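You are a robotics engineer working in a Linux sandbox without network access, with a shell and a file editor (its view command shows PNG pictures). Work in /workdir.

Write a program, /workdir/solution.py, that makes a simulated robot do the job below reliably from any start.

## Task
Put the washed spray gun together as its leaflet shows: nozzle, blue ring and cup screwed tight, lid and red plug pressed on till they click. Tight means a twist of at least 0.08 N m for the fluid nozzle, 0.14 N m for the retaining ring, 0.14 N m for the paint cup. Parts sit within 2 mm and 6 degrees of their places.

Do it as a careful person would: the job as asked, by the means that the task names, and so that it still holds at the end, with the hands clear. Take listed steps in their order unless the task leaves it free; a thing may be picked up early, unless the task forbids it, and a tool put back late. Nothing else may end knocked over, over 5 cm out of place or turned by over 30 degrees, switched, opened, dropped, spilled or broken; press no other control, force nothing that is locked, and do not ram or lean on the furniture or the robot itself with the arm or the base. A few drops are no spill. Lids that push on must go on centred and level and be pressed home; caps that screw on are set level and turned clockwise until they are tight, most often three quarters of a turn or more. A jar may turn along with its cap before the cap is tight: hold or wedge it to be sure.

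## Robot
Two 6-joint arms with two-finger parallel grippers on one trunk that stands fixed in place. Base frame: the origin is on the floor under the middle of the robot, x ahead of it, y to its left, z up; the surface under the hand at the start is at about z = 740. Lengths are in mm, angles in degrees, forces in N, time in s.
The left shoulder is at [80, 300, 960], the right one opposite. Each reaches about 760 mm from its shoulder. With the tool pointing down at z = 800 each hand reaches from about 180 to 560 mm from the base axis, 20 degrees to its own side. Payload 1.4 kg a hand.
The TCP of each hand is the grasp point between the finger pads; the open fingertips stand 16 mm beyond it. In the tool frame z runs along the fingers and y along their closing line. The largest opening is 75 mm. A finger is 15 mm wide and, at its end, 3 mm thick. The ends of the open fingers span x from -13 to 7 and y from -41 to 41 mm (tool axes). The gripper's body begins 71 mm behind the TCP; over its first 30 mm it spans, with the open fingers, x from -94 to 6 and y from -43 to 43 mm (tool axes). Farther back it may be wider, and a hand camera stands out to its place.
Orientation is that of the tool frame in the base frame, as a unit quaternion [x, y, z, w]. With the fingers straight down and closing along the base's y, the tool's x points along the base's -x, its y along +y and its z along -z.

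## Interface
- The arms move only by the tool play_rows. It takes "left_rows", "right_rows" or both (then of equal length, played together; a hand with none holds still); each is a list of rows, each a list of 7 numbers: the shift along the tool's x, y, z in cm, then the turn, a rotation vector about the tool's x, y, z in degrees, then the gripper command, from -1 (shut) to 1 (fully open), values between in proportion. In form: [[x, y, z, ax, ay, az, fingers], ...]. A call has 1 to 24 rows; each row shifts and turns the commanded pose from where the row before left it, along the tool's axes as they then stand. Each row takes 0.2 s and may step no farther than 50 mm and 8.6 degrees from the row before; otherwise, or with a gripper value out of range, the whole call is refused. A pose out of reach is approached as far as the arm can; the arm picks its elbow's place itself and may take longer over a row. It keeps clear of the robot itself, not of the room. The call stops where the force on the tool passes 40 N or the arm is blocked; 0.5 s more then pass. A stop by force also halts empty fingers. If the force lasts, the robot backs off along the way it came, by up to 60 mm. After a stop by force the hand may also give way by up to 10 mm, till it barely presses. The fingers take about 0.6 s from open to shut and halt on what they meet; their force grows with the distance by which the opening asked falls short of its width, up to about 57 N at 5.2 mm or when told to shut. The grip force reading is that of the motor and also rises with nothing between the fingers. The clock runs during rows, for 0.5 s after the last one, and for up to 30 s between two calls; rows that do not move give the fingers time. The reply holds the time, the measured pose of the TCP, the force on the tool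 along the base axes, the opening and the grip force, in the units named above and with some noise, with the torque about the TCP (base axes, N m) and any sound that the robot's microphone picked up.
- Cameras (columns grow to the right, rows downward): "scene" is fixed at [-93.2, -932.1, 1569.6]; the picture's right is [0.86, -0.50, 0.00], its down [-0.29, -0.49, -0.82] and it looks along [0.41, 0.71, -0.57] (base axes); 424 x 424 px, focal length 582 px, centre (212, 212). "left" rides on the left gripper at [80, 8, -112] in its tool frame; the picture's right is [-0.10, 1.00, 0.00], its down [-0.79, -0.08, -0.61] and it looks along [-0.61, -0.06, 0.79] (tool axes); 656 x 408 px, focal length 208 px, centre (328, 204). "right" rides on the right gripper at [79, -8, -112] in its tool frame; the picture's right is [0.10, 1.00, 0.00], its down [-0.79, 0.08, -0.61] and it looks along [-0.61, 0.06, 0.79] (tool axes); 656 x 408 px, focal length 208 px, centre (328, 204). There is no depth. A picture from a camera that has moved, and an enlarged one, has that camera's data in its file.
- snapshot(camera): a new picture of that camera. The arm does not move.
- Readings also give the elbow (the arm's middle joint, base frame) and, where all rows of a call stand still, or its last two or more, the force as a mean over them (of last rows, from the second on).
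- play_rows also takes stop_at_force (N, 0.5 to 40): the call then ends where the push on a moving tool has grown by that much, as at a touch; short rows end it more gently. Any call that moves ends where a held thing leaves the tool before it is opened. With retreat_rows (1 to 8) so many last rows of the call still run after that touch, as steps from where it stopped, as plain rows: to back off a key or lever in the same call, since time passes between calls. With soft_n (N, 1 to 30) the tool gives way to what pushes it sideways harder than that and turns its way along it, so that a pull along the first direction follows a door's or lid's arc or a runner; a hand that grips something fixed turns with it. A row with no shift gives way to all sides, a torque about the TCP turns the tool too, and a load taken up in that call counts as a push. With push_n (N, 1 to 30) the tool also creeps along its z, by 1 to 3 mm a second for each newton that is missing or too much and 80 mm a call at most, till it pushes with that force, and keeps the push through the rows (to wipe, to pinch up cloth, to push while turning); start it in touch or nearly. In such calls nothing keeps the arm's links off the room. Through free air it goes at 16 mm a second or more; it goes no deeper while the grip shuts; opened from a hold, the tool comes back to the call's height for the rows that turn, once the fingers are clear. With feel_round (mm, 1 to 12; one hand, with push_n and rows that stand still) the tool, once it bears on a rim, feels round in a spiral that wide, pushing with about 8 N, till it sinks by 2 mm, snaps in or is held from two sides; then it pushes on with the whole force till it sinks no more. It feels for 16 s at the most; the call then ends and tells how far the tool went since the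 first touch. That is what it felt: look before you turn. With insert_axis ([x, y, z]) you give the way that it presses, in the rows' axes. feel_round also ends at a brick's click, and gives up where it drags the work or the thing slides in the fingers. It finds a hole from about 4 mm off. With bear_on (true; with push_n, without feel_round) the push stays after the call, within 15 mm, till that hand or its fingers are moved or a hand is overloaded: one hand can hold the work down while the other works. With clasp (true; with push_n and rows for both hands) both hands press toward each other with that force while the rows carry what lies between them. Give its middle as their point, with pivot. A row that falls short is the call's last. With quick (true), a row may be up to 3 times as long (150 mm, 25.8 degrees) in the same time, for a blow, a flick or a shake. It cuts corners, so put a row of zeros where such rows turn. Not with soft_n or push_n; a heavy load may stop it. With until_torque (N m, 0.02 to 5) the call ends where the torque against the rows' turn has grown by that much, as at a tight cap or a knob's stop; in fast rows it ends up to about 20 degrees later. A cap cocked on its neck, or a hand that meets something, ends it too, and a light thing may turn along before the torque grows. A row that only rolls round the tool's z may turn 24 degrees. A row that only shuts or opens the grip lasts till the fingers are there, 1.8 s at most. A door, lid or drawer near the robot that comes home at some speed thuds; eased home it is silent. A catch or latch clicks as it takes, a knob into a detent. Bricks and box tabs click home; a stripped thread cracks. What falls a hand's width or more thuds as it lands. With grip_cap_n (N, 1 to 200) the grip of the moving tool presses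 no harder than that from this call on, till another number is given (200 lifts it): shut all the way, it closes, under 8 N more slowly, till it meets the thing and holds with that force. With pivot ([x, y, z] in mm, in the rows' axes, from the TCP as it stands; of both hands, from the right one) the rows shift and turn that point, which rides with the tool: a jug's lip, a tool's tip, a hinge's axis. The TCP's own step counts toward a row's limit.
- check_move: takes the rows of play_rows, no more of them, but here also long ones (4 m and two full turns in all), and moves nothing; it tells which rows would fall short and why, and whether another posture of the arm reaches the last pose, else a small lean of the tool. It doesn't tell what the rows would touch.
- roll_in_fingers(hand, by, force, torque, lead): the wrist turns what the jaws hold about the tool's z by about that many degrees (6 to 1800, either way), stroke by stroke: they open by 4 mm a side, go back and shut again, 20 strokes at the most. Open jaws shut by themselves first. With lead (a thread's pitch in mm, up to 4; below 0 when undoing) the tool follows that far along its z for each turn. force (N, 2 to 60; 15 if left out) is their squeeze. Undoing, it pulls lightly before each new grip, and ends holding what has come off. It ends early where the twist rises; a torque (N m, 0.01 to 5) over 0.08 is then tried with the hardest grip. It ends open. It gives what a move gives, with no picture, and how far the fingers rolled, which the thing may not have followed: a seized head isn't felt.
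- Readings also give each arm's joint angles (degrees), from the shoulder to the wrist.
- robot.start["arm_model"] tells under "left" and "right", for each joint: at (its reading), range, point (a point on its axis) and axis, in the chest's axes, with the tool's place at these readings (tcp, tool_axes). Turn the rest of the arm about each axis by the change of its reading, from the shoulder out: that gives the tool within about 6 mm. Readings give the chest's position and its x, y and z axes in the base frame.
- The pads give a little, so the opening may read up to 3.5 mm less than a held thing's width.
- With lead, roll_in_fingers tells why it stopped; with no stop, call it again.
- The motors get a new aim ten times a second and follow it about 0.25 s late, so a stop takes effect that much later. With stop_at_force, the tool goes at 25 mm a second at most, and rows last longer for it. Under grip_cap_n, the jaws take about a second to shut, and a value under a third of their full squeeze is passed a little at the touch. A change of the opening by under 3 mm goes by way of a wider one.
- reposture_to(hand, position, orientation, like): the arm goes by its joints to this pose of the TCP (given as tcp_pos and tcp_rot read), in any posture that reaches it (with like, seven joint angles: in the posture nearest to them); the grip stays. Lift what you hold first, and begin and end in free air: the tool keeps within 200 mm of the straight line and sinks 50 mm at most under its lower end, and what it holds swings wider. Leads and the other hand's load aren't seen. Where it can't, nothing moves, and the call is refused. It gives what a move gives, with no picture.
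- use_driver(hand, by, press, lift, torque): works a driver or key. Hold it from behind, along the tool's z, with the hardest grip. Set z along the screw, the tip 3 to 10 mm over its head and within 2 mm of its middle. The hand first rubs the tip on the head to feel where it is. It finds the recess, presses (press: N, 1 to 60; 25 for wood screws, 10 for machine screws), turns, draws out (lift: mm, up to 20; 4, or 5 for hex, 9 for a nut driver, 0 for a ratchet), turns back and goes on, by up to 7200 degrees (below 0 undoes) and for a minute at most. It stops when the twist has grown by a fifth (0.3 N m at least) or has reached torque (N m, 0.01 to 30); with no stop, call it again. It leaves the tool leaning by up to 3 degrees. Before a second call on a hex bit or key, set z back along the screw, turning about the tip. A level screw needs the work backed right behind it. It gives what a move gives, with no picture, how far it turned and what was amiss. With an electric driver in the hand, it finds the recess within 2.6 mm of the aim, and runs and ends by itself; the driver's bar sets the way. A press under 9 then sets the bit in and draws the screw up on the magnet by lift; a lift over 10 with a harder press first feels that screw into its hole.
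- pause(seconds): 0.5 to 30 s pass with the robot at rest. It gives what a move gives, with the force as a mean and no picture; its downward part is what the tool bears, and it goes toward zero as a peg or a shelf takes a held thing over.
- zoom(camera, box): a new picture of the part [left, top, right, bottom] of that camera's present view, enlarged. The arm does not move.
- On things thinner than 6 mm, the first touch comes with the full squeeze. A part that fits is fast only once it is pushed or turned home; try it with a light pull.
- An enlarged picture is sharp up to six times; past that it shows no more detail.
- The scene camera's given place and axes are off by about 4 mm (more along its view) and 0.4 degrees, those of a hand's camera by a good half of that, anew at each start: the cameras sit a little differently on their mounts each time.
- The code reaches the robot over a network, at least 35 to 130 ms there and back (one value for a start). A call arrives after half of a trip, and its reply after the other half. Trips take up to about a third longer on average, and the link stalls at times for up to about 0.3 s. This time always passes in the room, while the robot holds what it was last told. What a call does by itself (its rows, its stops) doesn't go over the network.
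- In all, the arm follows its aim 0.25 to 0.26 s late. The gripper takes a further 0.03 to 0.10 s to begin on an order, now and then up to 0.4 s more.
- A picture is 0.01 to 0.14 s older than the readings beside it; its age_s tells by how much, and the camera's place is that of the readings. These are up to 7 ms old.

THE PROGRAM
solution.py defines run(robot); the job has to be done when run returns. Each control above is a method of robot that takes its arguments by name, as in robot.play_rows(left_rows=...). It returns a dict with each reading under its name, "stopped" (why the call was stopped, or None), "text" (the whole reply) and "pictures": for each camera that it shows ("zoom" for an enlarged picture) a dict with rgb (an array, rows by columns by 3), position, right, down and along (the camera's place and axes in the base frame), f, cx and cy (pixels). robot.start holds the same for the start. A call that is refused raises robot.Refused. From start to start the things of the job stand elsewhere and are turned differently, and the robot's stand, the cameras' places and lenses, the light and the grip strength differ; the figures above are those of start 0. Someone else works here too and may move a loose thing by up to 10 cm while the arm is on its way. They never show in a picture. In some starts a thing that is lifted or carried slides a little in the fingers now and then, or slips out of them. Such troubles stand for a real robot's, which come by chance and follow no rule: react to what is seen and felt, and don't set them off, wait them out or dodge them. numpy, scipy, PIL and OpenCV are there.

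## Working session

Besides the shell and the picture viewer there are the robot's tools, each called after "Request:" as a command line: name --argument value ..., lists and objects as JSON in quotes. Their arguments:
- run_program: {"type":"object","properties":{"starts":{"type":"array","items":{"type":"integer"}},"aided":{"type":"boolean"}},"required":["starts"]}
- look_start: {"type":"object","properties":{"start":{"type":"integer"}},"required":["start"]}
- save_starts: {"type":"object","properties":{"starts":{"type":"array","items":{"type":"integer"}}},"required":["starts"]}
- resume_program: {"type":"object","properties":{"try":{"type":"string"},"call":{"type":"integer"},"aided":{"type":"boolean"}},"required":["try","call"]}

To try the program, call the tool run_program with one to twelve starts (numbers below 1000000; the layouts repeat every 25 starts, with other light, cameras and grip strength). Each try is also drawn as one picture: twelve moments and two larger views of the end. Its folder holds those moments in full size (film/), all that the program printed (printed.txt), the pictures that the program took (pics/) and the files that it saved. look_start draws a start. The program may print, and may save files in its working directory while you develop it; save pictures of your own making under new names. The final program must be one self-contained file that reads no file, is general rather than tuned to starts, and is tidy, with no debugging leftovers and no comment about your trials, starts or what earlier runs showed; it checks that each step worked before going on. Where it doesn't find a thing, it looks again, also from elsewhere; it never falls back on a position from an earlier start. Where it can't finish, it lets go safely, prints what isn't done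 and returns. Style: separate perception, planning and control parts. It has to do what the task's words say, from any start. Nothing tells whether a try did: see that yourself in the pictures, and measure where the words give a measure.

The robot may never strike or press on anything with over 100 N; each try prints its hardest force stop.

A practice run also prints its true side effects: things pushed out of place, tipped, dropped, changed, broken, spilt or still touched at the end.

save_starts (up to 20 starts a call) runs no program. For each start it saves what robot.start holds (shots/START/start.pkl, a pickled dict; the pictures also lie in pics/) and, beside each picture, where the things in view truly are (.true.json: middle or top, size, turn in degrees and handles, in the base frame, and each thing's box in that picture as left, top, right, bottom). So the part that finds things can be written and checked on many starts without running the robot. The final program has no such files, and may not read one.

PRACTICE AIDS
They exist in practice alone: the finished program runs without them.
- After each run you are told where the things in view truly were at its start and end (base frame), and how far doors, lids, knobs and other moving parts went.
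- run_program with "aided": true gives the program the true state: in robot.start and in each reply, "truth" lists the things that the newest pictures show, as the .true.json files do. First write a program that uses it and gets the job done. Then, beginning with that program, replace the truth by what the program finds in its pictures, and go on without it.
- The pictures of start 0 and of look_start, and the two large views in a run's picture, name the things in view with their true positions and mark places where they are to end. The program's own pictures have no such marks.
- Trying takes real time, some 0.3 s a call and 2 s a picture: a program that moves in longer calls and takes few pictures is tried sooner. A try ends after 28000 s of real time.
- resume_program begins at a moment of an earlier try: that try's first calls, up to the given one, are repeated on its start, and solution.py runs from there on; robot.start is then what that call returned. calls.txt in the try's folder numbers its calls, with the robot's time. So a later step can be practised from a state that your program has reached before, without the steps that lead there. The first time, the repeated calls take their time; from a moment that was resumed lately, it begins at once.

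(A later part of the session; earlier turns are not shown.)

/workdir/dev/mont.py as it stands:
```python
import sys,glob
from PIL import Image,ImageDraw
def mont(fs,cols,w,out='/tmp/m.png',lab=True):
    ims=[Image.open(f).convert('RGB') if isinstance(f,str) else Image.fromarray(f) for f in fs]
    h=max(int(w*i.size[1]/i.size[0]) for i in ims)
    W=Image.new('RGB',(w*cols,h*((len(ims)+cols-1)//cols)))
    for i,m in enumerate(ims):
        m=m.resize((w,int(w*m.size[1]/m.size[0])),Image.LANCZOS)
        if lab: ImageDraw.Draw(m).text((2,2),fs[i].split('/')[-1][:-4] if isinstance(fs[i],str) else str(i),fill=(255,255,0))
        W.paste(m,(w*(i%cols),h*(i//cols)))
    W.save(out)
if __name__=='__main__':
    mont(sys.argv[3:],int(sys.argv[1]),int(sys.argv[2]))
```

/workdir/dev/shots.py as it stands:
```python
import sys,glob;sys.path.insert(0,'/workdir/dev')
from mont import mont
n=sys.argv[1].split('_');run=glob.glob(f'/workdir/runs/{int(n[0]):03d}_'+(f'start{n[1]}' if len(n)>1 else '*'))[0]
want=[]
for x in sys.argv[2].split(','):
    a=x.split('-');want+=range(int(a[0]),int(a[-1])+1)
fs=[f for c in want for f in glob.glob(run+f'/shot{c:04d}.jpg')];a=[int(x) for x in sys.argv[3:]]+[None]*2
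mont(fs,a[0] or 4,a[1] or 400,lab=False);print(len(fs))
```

```bash
cd /workdir && grep -n "MOUNT nozzle" runs/045_start45/log.txt; awk '/MOUNT nozzle 0/,/MOUNT air cap/' runs/045_start45/log.txt | cut -c1-230 | head -120
```

```text
116: 188 MOUNT nozzle 0
133: 207 MOUNT nozzle 1
188: 328 MOUNT nozzle 2
 188 MOUNT nozzle 0
 188  all_in_place [402.26 110.02 735.2 ]
 190   aim_camera: left True heading -29 dist 241
 191   spot_part: nozzle left guess [402.26 110.02 735.2 ] -> [-0.65  1.22 -0.01] y55 s0.73 n379 c0.69 
 192   aim_camera: left True heading -23 dist 242
 193   spot_part: air cap left guess [593.45  78.17 733.92] -> [-0.47  0.6  -0.79] y118 s0.74 n434 c0.79 
 193  way_to_gun: [left Grasp(nozzle[402.26 110.02 735.2 ] y54.7 t0.0 take -5 lean 40 open 31.0 lift [ 0.   0.  44.9] put -41 span [-81.  -1.])]
 193  pick left Grasp(nozzle[402.26 110.02 735.2 ] y54.7 t0.0 take -5 lean 40 open 31.0 lift [ 0.   0.  44.9] put -41 span [-81.  -1.])
 196   spot_part: nozzle left guess [402.26 110.02 735.2 ] -> [ 0.3   1.5  -0.15] y55 s0.74 n365 c0.75 
 200   spot_part: nozzle left guess [402.56 111.52 735.04] -> [ 0.16 -0.05 -1.34] y55 s0.75 n359 c0.75 
 202   take: op18.4 F[ 0.2 -0.1  0.5]
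 204   EVENT slip ['']
 204      >> stopped in row 6 (left hand): the held thing left the tool
 204   !! pick the part slipped out of the fingers
 204  !! TROUBLE nozzle the part slipped out of the fingers
 204 recover _ False
 207 == mark nozzle call 207 t 299.9 cpu 48
 207 MOUNT nozzle 1
 207  survey 1
 259   find_parts _
 260    aim_camera: left True heading -7 dist 240
 261    spot_part: ring left guess [574.37 229.66 734.72] -> [ 1.04 -0.42 -1.24] y-0 s0.65 n450 c0.86 
 262    spot_part: air cap left guess [591.04  78.96 734.72] -> [ 2.63 -1.77 -1.35] y117 s0.65 n423 c0.84 
 263    aim_camera: left True heading -34 dist 239
 264    spot_part: nozzle left guess [405.28  76.85 734.72] -> NONE (Fit(nozzle[402.83  75.1  734.82] y23.8 t0.0 s0.40 n374) c0.84) 
 265    aim_camera: left True heading -72 dist 241
 266    spot_part: nozzle left guess [405.28  76.85 734.72] -> NONE (Fit(nozzle[401.97  83.46 734.25] y54.5 t0.0 s0.40 n372) c0.84) 
 266    spot_fallen: nozzle [405.28  76.85 734.72] Fit(nozzle[402.62  83.05 748.9 ] y-47.3 t126.0 s0.79 n337.5) h-90 
 268    aim_camera: right True heading 22 dist 242
 269    spot_part: strainer right guess [ 384.2  -165.97  734.72] -> [-1.71 -0.35 -0.05] y-0 s0.65 n473 c0.84 
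 270    aim_camera: right True heading -32 dist 238
 271    spot_part: plug right guess [ 615.47 -222.37  740.72] -> [-1.54  2.8  -0.13] y0 s0.65 n156 c0.87 
 271    spot_part: plug right guess [ 615.47 -222.37  734.72] -> [0.49 1.56 3.57] y-0 s0.69 n232 c0.87 
 272    aim_camera: right True heading -32 dist 240
 273    spot_part: filter right guess [ 529.88 -232.    745.72] -> [0.47 1.86 0.36] y-0 s0.62 n153 c0.89 
 273    spot_part: filter right guess [ 529.88 -232.    734.72] -> NONE (Fit(filter[ 536.35 -233.4   734.62] y-0.0 t0.0 s0.37 n185) c0.89) 
 274    aim_camera: right True heading 5 dist 240
 275    spot_part: lid right guess [ 344.09 -272.45  734.72] -> [-3.23  3.19  0.27] y0 s0.71 n541 c0.88 
 276    aim_camera: right True heading 1 dist 241
 277    spot_part: cup right guess [ 533.36 -286.88  742.72] -> [-4.4  -0.12 -0.36] y0 s0.70 n470 c0.91 
 277    spot_part: cup right guess [ 533.36 -286.88  734.72] -> NONE (Fit(cup[ 535.96 -287.06  736.39] y-0.0 t0.0 s0.36 n519) c0.91) 
 277   find_parts: clutter [ 513 -444  570   75   30] [251 424  13  16   9] [450 145  49  49   8] [491 373  31  64  18] [588 451 246  54  30] [497 303  28  58  18] [ 534 -270  136   79   22] [606 301  31  61  18] [605 373  25  58 
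 277  way_to_gun: None
 277  way_to_gun: None
 277  way_to_gun: None
 277  way_to_gun: None
 277  way_to_gun: None
 277  way_to_gun: [left Grasp(nozzle[335.58   7.14 748.9 ] y-85.2 t126.0 take -128 lean -36 open 31.0 lift [ 0.    0.   31.26] put -31 span [-81.  19.])]
 277  way_to_move: [left Grasp(nozzle[402.62  83.05 748.9 ] y-47.3 t126.0 take -90 lean 40 open 31.0 lift [ 0.    0.   37.58] put 0 span []) P[337.19   9.2  754.09]]
 277  pick left Grasp(nozzle[402.62  83.05 748.9 ] y-47.3 t126.0 take -90 lean 40 open 31.0 lift [ 0.    0.   37.58] put 0 span [])
 281   spot_part: nozzle left guess [402.62  83.05 748.9 ] -> [ 0.51  0.3  -0.42] y-51 s0.77 n235 c0.92 
 285   spot_part: nozzle left guess [403.12  83.35 748.48] -> [-0.61 -1.13 -0.36] y-47 s0.77 n332 c0.92 
 289   take: op21.0 F[-1.7  0.8  0.9]
 291  pick: None [ -65.    137.7  -113.27] tilt [  1.18 -47.63] F[-2.5 -0.2 -1.5] T-0.02 op21.0 
 291  lay_down P[337.19   9.2  754.09]
 305  lay_down: None  F[ 0.9  0.9 -1.6] T0.01 op31.0 
 307  aim_camera: right True heading 48 dist 239
 308  spot_part: nozzle right guess [329.85  -0.7  734.72] -> [ 1.4   4.68 -0.11] y54 s0.45 n370 c0.82 
 309  aim_camera: right True heading 9 dist 239
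 310  spot_part: nozzle right guess [329.85  -0.7  734.72] -> NONE (Fit(nozzle[331.91   4.54 735.46] y6.3 t0.0 s0.41 n372) c0.82) 
 310  spot_fallen: nozzle [329.85  -0.7  734.72] Fit(nozzle[322.06   7.71 745.92] y52.1 t89.2 s0.46 n361.5) h-37 
 310  way_to_gun: [left Grasp(nozzle[322.06   7.71 745.92] y52.1 t89.2 take -37 lean 1 open 31.0 lift [ 0.    0.   39.68] put -31 span [-81.  19.])]
 310  pick left Grasp(nozzle[322.06   7.71 745.92] y52.1 t89.2 take -37 lean 1 open 31.0 lift [ 0.    0.   39.68] put -31 span [-81.  19.])
 314   spot_part: nozzle left guess [322.06   7.71 745.92] -> [5.86 0.44 0.19] y53 s0.46 n377 c0.55 
 319   spot_part: nozzle left guess [327.92   8.15 746.11] -> [-0.75 -1.25  0.58] y60 s0.44 n377 c0.55 
 323   take: op14.8 F[ 2.6 -3.6  9.2]
 325   EVENT slip ['']
 325      >> stopped in row 5 (left hand): the held thing left the tool
 325   !! pick the part slipped out of the fingers
 325  !! TROUBLE nozzle the part slipped out of the fingers
 325 recover _ 1
 328 == mark nozzle call 328 t 507.4 cpu 77
 328 MOUNT nozzle 2
 328  survey 2
 378   find_parts _
 379    aim_camera: left True heading -8 dist 242
 380    spot_part: ring left guess [574.11 230.47 734.72] -> [ 1.06 -1.15 -1.81] y-0 s0.66 n450 c0.86 
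 381    spot_part: air cap left guess [591.56  78.3  734.72] -> [ 1.77 -0.92 -1.34] y120 s0.65 n423 c0.85 
 383    aim_camera: right True heading 47 dist 241
 384    spot_part: nozzle right guess [334.26  -0.61 734.72] -> [0.18 1.48 0.3 ] y54 s0.42 n370 c0.85 
 385    aim_camera: right True heading 9 dist 240
 386    spot_part: nozzle right guess [334.26  -0.61 734.72] -> NONE (Fit(nozzle[332.9   -0.61 734.83] y-2.1 t0.0 s0.33 n373) c0.85) 
 386    spot_fallen: nozzle [334.26  -0.61 734.72] Fit(nozzle[337.58   4.13 748.45] y-69.2 t123.8 s0.75 n345.0) h-120 
 387    spot_part: strainer right guess [ 384.14 -165.97  734.72] -> [-1.5   0.15  0.3 ] y-0 s0.66 n492 c0.82 
 388    aim_camera: right True heading -32 dist 241
 389    spot_part: plug right guess [ 614.97 -221.72  740.72] -> [-0.52  0.3  -0.12] y0 s0.65 n155 c0.86 
 389    spot_part: plug right guess [ 614.97 -221.72  734.72] -> [ 1.7  -1.04  3.41] y-0 s0.68 n234 c0.86 
 390    spot_part: filter right guess [ 530.07 -231.87  745.72] -> [-0.58  1.2   1.2 ] y0 s0.71 n152 c0.90 
 390    spot_part: filter right guess [ 530.07 -231.87  734.72] -> NONE (Fit(filter[ 533.39 -238.11  734.71] y0.0 t0.0 s0.40 n197) c0.90) 
 391    aim_camera: right True heading 5 dist 242
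 392    spot_part: lid right guess [ 343.78 -274.81  734.72] -> [-2.59  5.55 -0.  ] y0 s0.71 n537 c0.90 
 393    aim_camera: right True heading 2 dist 241
 394    spot_part: cup right guess [ 533.12 -286.76  742.72] -> [-4.1  -0.29 -0.92] y0 s0.68 n470 c0.92 
 394    spot_part: cup right guess [ 533.12 -286.76  734.72] -> NONE (Fit(cup[ 531.84 -287.37  738.26] y0.0 t0.0 s0.38 n523) c0.92) 
 394   find_parts: clutter [ 513 -445  570   72   30] [450 145  49  49   8] [491 375  34  64  18] [588 451 246  54  30] [497 304  51  30  18] [ 534 -271  139   79   22] [608 303  28  58  18] [605 375  28  58  18] [ 617 -223   49  
 394  way_to_gun: [left Grasp(nozzle[337.58   4.13 748.45] y-69.2 t123.8 take -120 lean -34 open 31.0 lift [ 0.    0.   31.52] put -31 span [-81.  19.])]
 394  pick left Grasp(nozzle[337.58   4.13 748.45] y-69.2 t123.8 take -120 lean -34 open 31.0 lift [ 0.    0.   31.52] put -31 span [-81.  19.])
 398   spot_part: nozzle left guess [337.58   4.13 748.45] -> [0.43 0.4  1.05] y-69 s0.85 n375 c0.47 
 403   spot_part: nozzle left guess [338.02   4.54 749.5 ] -> [-0.84 -0.3   0.39] y-69 s0.84 n375 c0.47 
 409   take: op21.1 F[ 1.1  1.  -0.5]
 411  pick: None [-132.09   59.97 -118.69] tilt [-23.44 -41.18] F[-0.1  1.2 -1.8] T-0.01 op21.1 
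 411  bring
 415   aim_camera: right True heading 31 dist 332
 416   anchor: left [1.12 1.84 0.24] span 6.0 s0.63 n426
 417   anchor: right [ 0.8  -1.02  0.41] span 3.6 s0.56 n622
 417   relate: nozzle [-3.    2.42 18.33] tilt [0.58 0.07] moved [-1.36  0.67  1.01] s0.72 n334 
 419  bring: None [-0.5  -0.23  5.39] tilt [ 0.08 -0.16] F[ 3.6 -2.2 -2.6] T-0.05 op21.1 
 419  set_on
 419   line_up 3
 423    anchor: left [-1.15 -1.35  0.52] span 2.3 s0.78 n420
 424    relate: nozzle [-1.34 -0.93  3.06] tilt [-0.08  0.27] moved [ 0.1  -0.07  0.06] s0.79 n284 
 428    anchor: left [ 0.15 -0.03 -0.37] span 2.1 s0.74 n419
 429    relate: nozzle [0.36 0.03 2.61] tilt [-0.13 -0.25] moved [ 0.26 -0.2   0.23] s0.72 n275 
 429   line_up: None [0.36 0.03 2.61] tilt [-0.13 -0.25] F[-1.4  2.8 -1.8] T-0.03 op21.1 
 434   lower: None [-0.09 -0.37 -4.57] tilt [-0.67  0.68] F[ 3.6 -1.8  0.3] T-0.04 op21.0 
 435   anchor: left [ 0.46  0.52 -0.22] span 2.3 s0.77 n407
 436   relate: nozzle [ 0.6  -0.35 -4.16] tilt [-1.14  0.43] moved [ 0.87 -0.47  0.26] s0.69 n173 
 436  set_on: None [ 0.6  -0.35 -4.16] tilt [-1.14  0.43] F[ 3.6 -1.8  0.3] T-0.04 op21.0 
 436  start_thread
 438  start_thread: None [ 1.02  0.41 -5.05] tilt [-0.37  0.27] F[-1.5 -2.3  1. ] T0.05 op21.0 
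```

```bash
cd /workdir && python3 dev/shots.py 45_45 264-404 4 440 && echo done
```

```text
24
done
```

View /tmp/m.png

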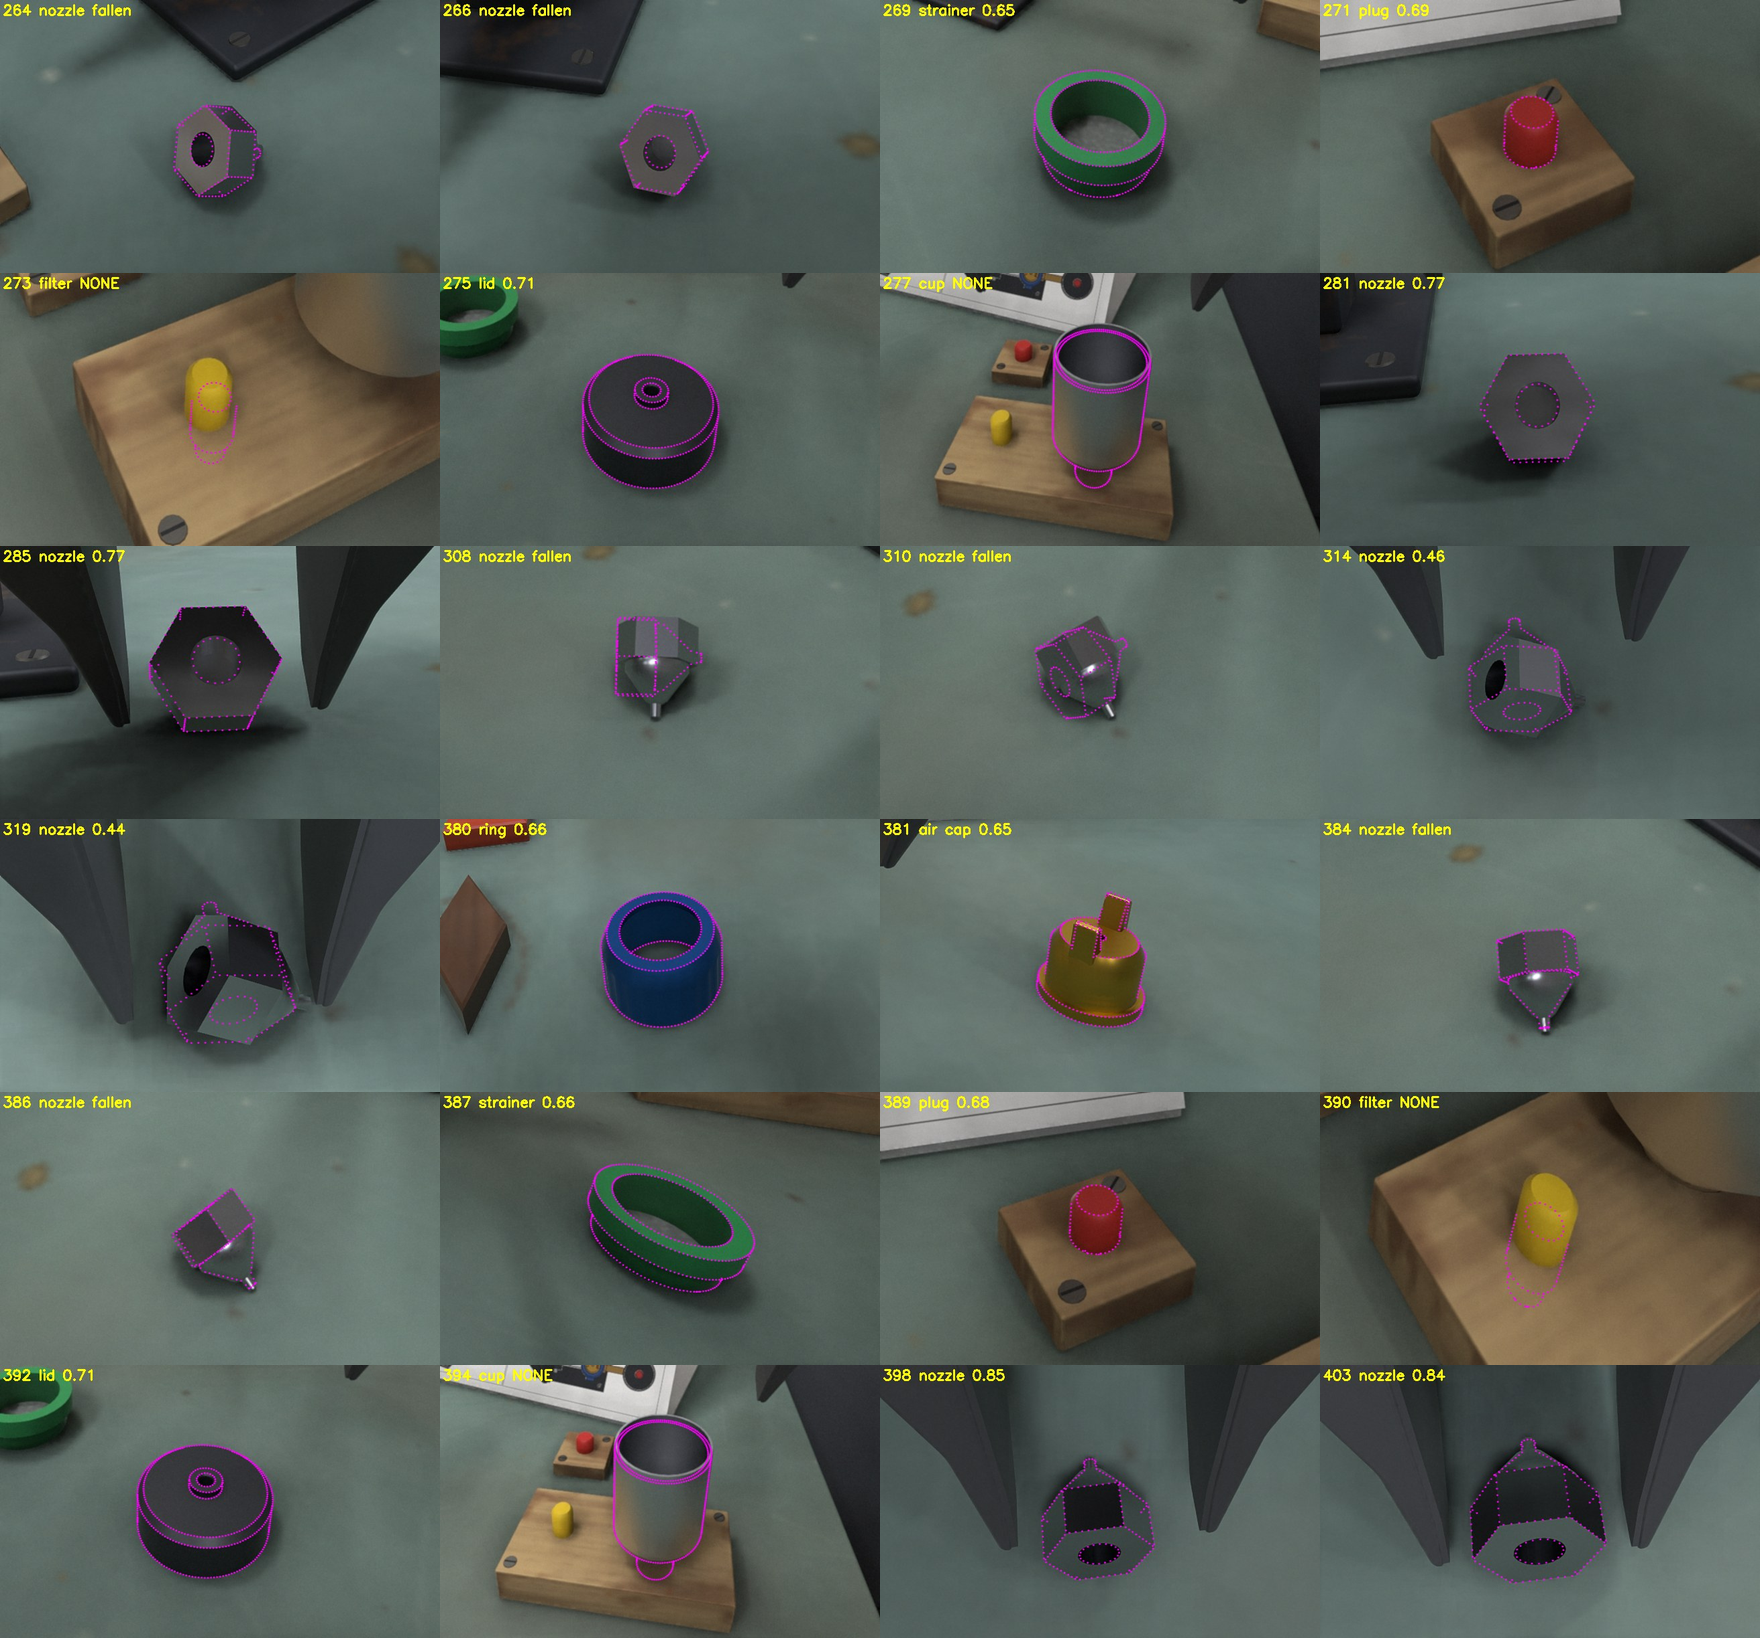

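```bash
cd /workdir && cat src/d_fit.py
```

```text
# =====================================================================================
# Perception: fitting the outline of a shape to pictures
# =====================================================================================

@dataclass(eq=False)
class Shape:
    """A turned body: its cross-section as (radius, height) corners, going out and up round the solid.

    rims names the corners that show as edges, soft those that show only in outline; lines are further straight edges; blocks are
    boxes (low corner, high corner) that stand on it. Its edges repeat every `period` degrees.
    """
    profile: list
    rims: tuple
    soft: tuple = ()
    lines: np.ndarray = field(default_factory=lambda: np.zeros((0, 2, 3)))
    blocks: tuple = ()
    period: float = 0.0
    plain: tuple = ()       # sides of the profile whose outline is not to be used

    CELL = 0.1

    def __post_init__(self):
        self.profile = np.array(self.profile, float)
        corners = np.vstack([self.profile[:, 1:], np.reshape(self.blocks, (-1, 3))[:, 2:], self.lines.reshape(-1, 3)[:, 2:]])
        self.radius = max(self.profile[:, 0].max(), np.linalg.norm(self.lines[..., :2], axis=-1).max(initial=0))
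        self.bottom, self.top = corners.min(), corners.max()
        self.middle = np.array([0, 0, (self.bottom + self.top) / 2])
        self.reach = np.hypot(self.radius, (self.top - self.bottom) / 2)
        cells = np.round((self.profile - [0, self.bottom]) / self.CELL).astype(np.int32) + [0, 1]
        self.solid = np.zeros(cells.max(0)[::-1] + 3, np.uint8)
        cv2.fillPoly(self.solid, [cells], 1)
        self.core = cv2.erode(self.solid, np.ones((5, 5), np.uint8))

    def contains(self, local, core=False):
        table = self.core if core else self.solid
        row = np.clip(np.round((local[..., 2] - self.bottom) / self.CELL).astype(int) + 1, 0, len(table) - 1)
        column = np.minimum(np.round(np.hypot(local[..., 0], local[..., 1]) / self.CELL).astype(int), table.shape[1] - 1)
        inside = table[row, column] > 0
        for low, high in self.blocks:
            inside |= ((local > np.add(low, 0.2 * core)) & (local < np.subtract(high, 0.2 * core))).all(-1)
        return inside

    def distance(self, local):
        """From points in the shape's frame to its turned body; negative inside."""
        flat = np.c_[np.hypot(local[:, 0], local[:, 1]), local[:, 2]][:, None] - self.profile
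        sides = np.roll(self.profile, -1, 0) - self.profile
        along = np.clip((flat * sides).sum(2) / (sides ** 2).sum(1), 0, 1)
        gap = np.linalg.norm(flat - along[..., None] * sides, axis=2).min(1)
        return np.where(self.contains(local), -gap, gap)

    def hides(self, local, eye, core=False):
        """Which points, in the shape's frame, lie behind it as seen from the eye."""
        way = unit(eye - local)
        nearest = ((self.middle - local) * way).sum(-1)
        steps = np.maximum(nearest - self.reach, 0.3)[:, None] + np.linspace(0, 2 * self.reach, 120)
        return self.contains(local[:, None] + way[:, None] * steps[..., None], core).any(1)

    def outline(self, eye, spacing):
        """Points and directions of the edges that the eye, in the shape's frame, sees."""
        points, ways = [], []
        sides = np.roll(self.profile, -1, 0) - self.profile
        for n, (r, z) in enumerate(self.profile):
            a = np.linspace(0, 2 * np.pi, max(12, int(2 * np.pi * r / spacing)), endpoint=False)
            if n not in self.rims:      # a soft corner shows only where the surface turns away from the eye
                out = eye[0] * np.cos(a) + eye[1] * np.sin(a) - r
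                facing = [dz * out - dr * (eye[2] - z) > 0 for dr, dz in sides[[n - 1, n]]]
                a = a[(facing[0] != facing[1]) & (n in self.soft)]
            points.append(np.c_[r * np.cos(a), r * np.sin(a), np.full(len(a), z)])
            ways.append(np.c_[-np.sin(a), np.cos(a), np.zeros(len(a))])
        lines = list(self.lines)
        for n, ((r0, z0), (r1, z1)) in enumerate(zip(self.profile, self.profile[1:])):
            if z1 - z0 > 0.5 and n not in self.plain:
                cosine = (r0 + (r1 - r0) / (z1 - z0) * (eye[2] - z0)) / max(np.hypot(*eye[:2]), 1e-6)
                for a in np.arctan2(eye[1], eye[0]) + np.array([1, -1]) * np.arccos(cosine) if abs(cosine) < 0.95 else ():
                    lines.append(np.array([[r * np.cos(a), r * np.sin(a), z] for r, z in ((r0, z0), (r1, z1))]))
        for a, b in lines:
            count = max(1, int(np.linalg.norm(b - a) / spacing))
            points.append(a + (b - a) * ((np.arange(count) + 0.5) / count)[:, None])
            ways.append(np.tile(unit(b - a), (count, 1)))
        points, ways = np.vstack(points), np.vstack(ways)
        seen = ~self.hides(points, eye, core=True)
        return points[seen], ways[seen]


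@dataclass(eq=False)
class Body:
    shape: Shape
    pose: Pose

    @property
    def middle(self):
        return self.pose.out(self.shape.middle)

    @property
    def axis(self):
        return self.pose.R[:, 2]

    @property
    def yaw(self):
        return bearing(self.pose.R[:, 0])

    @property
    def tilt(self):
        return angle_between(self.axis, UP)

    @property
    def lies(self):
        return self.tilt > 45

    @property
    def lowest(self):
        """The height of its lowest point."""
        return self.pose.p[2] + (self.shape.profile @ [-np.sin(self.tilt * RAD), self.axis[2]]).min()

    def shifted(self, by):
        return Body(self.shape, self.pose.shifted(by))

    def turned(self, by):
        return Body(self.shape, self.pose.turned(by, self.middle))

    def turns(self, axis, angles):
        return [self.turned(axis * angle) for angle in angles]

    def spins(self, step=7.5):
        """The body in all its turns about its own axis that look different."""
        return self.turns(self.axis, np.arange(0, max(self.shape.period, 1), step))


class Stack:
    """Bodies that sit on one another and are fitted as one shape."""
    period = 0.0

    def __init__(self, members):
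        self.members = members
        self.bottom = min(m.pose.p[2] + m.shape.bottom for m in members)
        self.top = max(m.pose.p[2] + m.shape.top for m in members)
        self.radius = max(m.shape.radius for m in members)
        self.middle = np.array([0, 0, (self.bottom + self.top) / 2])
        self.reach = np.hypot(self.radius, (self.top - self.bottom) / 2)

    def hides(self, local, eye, core=False, but=None):
        hidden = np.zeros(len(local), bool)
        for m in self.members:
            if m is not but:
                hidden |= m.shape.hides(m.pose.into(local), m.pose.into(eye), core)
        return hidden

    def outline(self, eye, spacing):
        points, ways = [], []
        for m in self.members:
            local, along = m.shape.outline(m.pose.into(eye), spacing)
            seen = ~self.hides(m.pose.out(local), eye, core=True, but=m)
            points.append(m.pose.out(local[seen]))
            ways.append(along[seen] @ m.pose.R.T)
        return np.vstack(points), np.vstack(ways)


def upright(place, yaw=0.0):
    return Pose(np.array(place, float), turn([0, 0, yaw]))


def hand_hides(tool, opening, eye, points, clearance=1.0):
    """Which points a hand hides from the eye."""
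    hidden = np.zeros(len(points), bool)
    local, eye = tool.into(points), tool.into(eye)
    for solid in hand_solids(opening):
        faces = ConvexHull(solid).equations
        at_eye, at_point = faces[:, :3] @ eye + faces[:, 3] - clearance, local @ faces[:, :3].T + faces[:, 3] - clearance
        with np.errstate(divide="ignore", invalid="ignore"):
            crossing = at_eye / (at_eye - at_point)
        enters = np.where(at_eye > 0, np.where(at_point > 0, np.inf, crossing), 0).max(1)
        leaves = np.where((at_eye <= 0) & (at_point > 0), crossing, 1).min(1)
        hidden |= enters < leaves
    return hidden


def in_sight(view, points, others=()):
    """Which points are in the picture, hidden neither by a hand nor by these other bodies."""
    pixels, depth = view.project(points)
    seen = (depth > 20) & view.shows(pixels, 3)
    for tool, opening in [(view.tool, view.opening)] + [view.foreign] * bool(view.foreign):
        seen &= ~hand_hides(tool, opening, view.camera.p, points)
    for other in others:
        seen &= ~other.shape.hides(other.pose.into(points), other.pose.into(view.camera.p))
    return seen


def seen_outline(view, body, spacing, others=()):
    """The body's edge points in the base frame that the view shows, their pixels and the edge normals there."""
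    local, ways = body.shape.outline(body.pose.into(view.camera.p), spacing)
    points = body.pose.out(local)
    pixels, depth = view.project(points)
    along = view.project(points + 0.05 * ways @ body.pose.R.T)[0] - pixels
    keep = in_sight(view, points, others) & (np.linalg.norm(along, axis=1) > 0.01 * view.f / np.abs(depth))
    along = unit(along[keep])
    return points[keep], pixels[keep], np.c_[along[:, 1], -along[:, 0]]


def toned(view, blur):
    """The picture with its dark tones spread, smoothed."""
    return cv2.GaussianBlur(np.sqrt(view.rgb.astype(np.float32) + 6), (0, 0), blur)


def sample(image, pixels):
    return cv2.remap(image, pixels.astype(np.float32), None, cv2.INTER_LINEAR, borderMode=cv2.BORDER_REPLICATE)


class EdgeMap:
    """How strongly an edge of each direction runs through each place of a view, from 0 to 1."""
    BINS = 12

    def __init__(self, view, shrink):
        self.shrink = max(1.0, shrink)
        image = toned(view, 0.7 * self.shrink)
        size = (np.array(image.shape[1::-1]) / self.shrink).astype(int)
        image = sample(image, np.dstack(np.meshgrid(np.arange(size[0]), np.arange(size[1]))) * self.shrink)
        gx, gy = (cv2.Sobel(image, -1, dx, 1 - dx, scale=1 / 8) for dx in (1, 0))
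        across = [np.linalg.norm(gx * np.cos(a) + gy * np.sin(a), axis=2) for a in np.arange(self.BINS) * np.pi / self.BINS]
        faint = max(0.12, 3 * np.percentile(across[0], 40))
        maps = []
        for n in range(self.BINS):
            clean = np.maximum(across[n] - 1.5 * across[(n + self.BINS // 2) % self.BINS], 0)
            maps.append(np.pad(clean / (clean + faint), 1))
        self.maps = np.array(maps)

    def response(self, pixels, normals, moves):
        """The summed response of an outline under each of these moves (pixels)."""
        bins = np.round(np.arctan2(normals[:, 1], normals[:, 0]) / np.pi * self.BINS).astype(int) % self.BINS
        steps, index = np.unique(np.round(moves / self.shrink) @ [1, 1j], return_inverse=True)
        cells = np.round(pixels / self.shrink + np.c_[steps.real, steps.imag][:, None]).astype(int) + 1
        cells = np.clip(cells, 0, np.array(self.maps.shape[:0:-1]) - 1)
        return self.maps[bins, cells[..., 1], cells[..., 0]].sum(1)[index]


def best_places(views, bodies, spans, others=(), fineness=28):
    """The trial bodies, each moved by up to the spans along x, y and z to where its outline meets the most edges; the best first."""
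    cell = float(np.clip(bodies[0].shape.reach, 10, 28)) / fineness
    maps = [EdgeMap(view, cell * view.f / max(view.project(bodies[0].middle)[1], 20)) for view in views]
    shifts = np.stack(np.meshgrid(*[cell * np.arange(-int(span / cell), int(span / cell) + 1) for span in spans]), -1).reshape(-1, 3)
    far = ((shifts / (np.array(spans) + 1e-6)) ** 2).sum(1)
    shifts, far = shifts[far <= 1], far[far <= 1]
    found = []
    for body in bodies:
        scores = -0.03 * far
        for view, edges in zip(views, maps):
            _, pixels, normals = seen_outline(view, body, min(2.5 * cell, 3), others)
            moves = view.project(body.middle + shifts)[0] - view.project(body.middle)[0]
            scores += edges.response(pixels, normals, moves) / max(len(pixels), 20) / len(views)
        found.append((scores.max(), body.shifted(shifts[scores.argmax()])))
    return [body for _, body in sorted(found, key=lambda pair: -pair[0])]


def search(views, bodies, spans, others=()):
    return best_places(views, bodies, spans, others)[0]


def edge_candidates(image, pixels, normals, reach, width):
    """For each outline point, the offsets along its normal and the strengths of its three best edges."""
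    offsets = np.arange(-np.ceil(reach) - 1.5, np.ceil(reach) + 2, 0.5)
    line = pixels[:, None] + normals[:, None] * offsets[:, None]
    along = np.c_[-normals[:, 1], normals[:, 0]][:, None]
    colours = sum(sample(image, line + along * s * width) for s in (-1, -0.5, 0, 0.5, 1)) / 5
    slope = np.linalg.norm(colours[:, 2:] - colours[:, :-2], axis=2)
    before, here, after = slope[:, :-2], slope[:, 1:-1], slope[:, 2:]
    peaks = np.where((here > before) & (here >= after), here, 0)
    top = np.argsort(-peaks, axis=1)[:, :3]
    before, here, after, peaks = (np.take_along_axis(a, top, 1) for a in (before, here, after, peaks))
    finer = 0.25 * (after - before) / np.maximum(2 * here - before - after, 1e-6)
    faint = max(0.05, 2.5 * np.percentile(slope, 30))
    return offsets[2:-2][top] + np.clip(finer, -0.25, 0.25), peaks ** 2 / (peaks ** 2 + faint ** 2)


@dataclass
class Fit:
    body: Body
    support: float      # the share of the outline that lies on edges
    count: int          # how many outline points were in sight


def refine(views, body, spread, others=(), reach=1.5):
    """Moves the body till its outline lies on the views' edges.

    spread: how far its middle may shift along x, y, z and it may turn about its own axes. reach: how far to look for edges.
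    """
    first = body
    firmness = np.diag((np.array(spread, float) * [1, 1, 1, 1, 1, bool(body.shape.period)] + 1e-3) ** -2)
    firmness[3:, 3:] = body.pose.R @ firmness[3:, 3:] @ body.pose.R.T
    spacing = float(np.clip(body.shape.reach / 30, 0.35, 1.0))
    scales = [view.f / max(view.project(body.middle)[1], 20) for view in views]
    images = [toned(view, float(np.clip(0.13 * scale, 0.7, 1.2))) for view, scale in zip(views, scales)]
    for wide in (reach, 0.6 * reach, 0.6, 0.45):
        rows, offsets, strengths, tolerance = [], [], [], []
        for view, image, scale in zip(views, images, scales):
            points, pixels, normals = seen_outline(view, body, spacing, others)
            if len(points) == 0:
                continue
            local = view.camera.into(points)
            pull = np.c_[normals, -(normals * local[:, :2]).sum(1) / local[:, 2]] / local[:, 2:] @ view.camera.R.T * view.f / scale
            rows.append(np.c_[pull, np.cross(points - body.middle, pull) * RAD])
            found, strength = edge_candidates(image, pixels, normals, max(wide * scale, 2), 0.5 * spacing * scale)
            offsets.append(found / scale)
            strengths.append(strength)
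            tolerance.append(np.full(len(points), max(0.12, 0.45 / scale)))
        if sum(map(len, rows)) < 10:
            return Fit(first, 0.0, 0)
        votes = np.concatenate([np.full(len(r), 1 / max(len(r), 50)) for r in rows])     # each view counts alike
        rows, offsets, strengths, tolerance = (np.concatenate(a) for a in (rows, offsets, strengths, tolerance))
        so_far = np.r_[body.middle - first.middle, rotvec(body.pose.R @ first.pose.R.T)]
        change = np.zeros(6)
        for share in (0.6, 0.45, 0.33, 0.25, 0.18, 0.18):
            sigma = np.maximum(tolerance, share * wide)[:, None]
            likely = strengths * np.exp(-0.5 * ((offsets - (rows @ change)[:, None]) / sigma) ** 2)
            weights = likely / (likely.sum(1, keepdims=True) + 0.15) / (3 * sigma) ** 2
            information = rows.T @ (rows * weights.sum(1)[:, None]) + firmness
            change = np.linalg.solve(information, rows.T @ (weights * offsets).sum(1) - firmness @ so_far)
        body = body.turned(change[3:]).shifted(change[:3])
    near = np.abs(offsets - (rows @ change)[:, None]) < 2 * tolerance[:, None]
    return Fit(body, float(np.average((strengths * near).max(1), weights=votes)), len(rows))
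```

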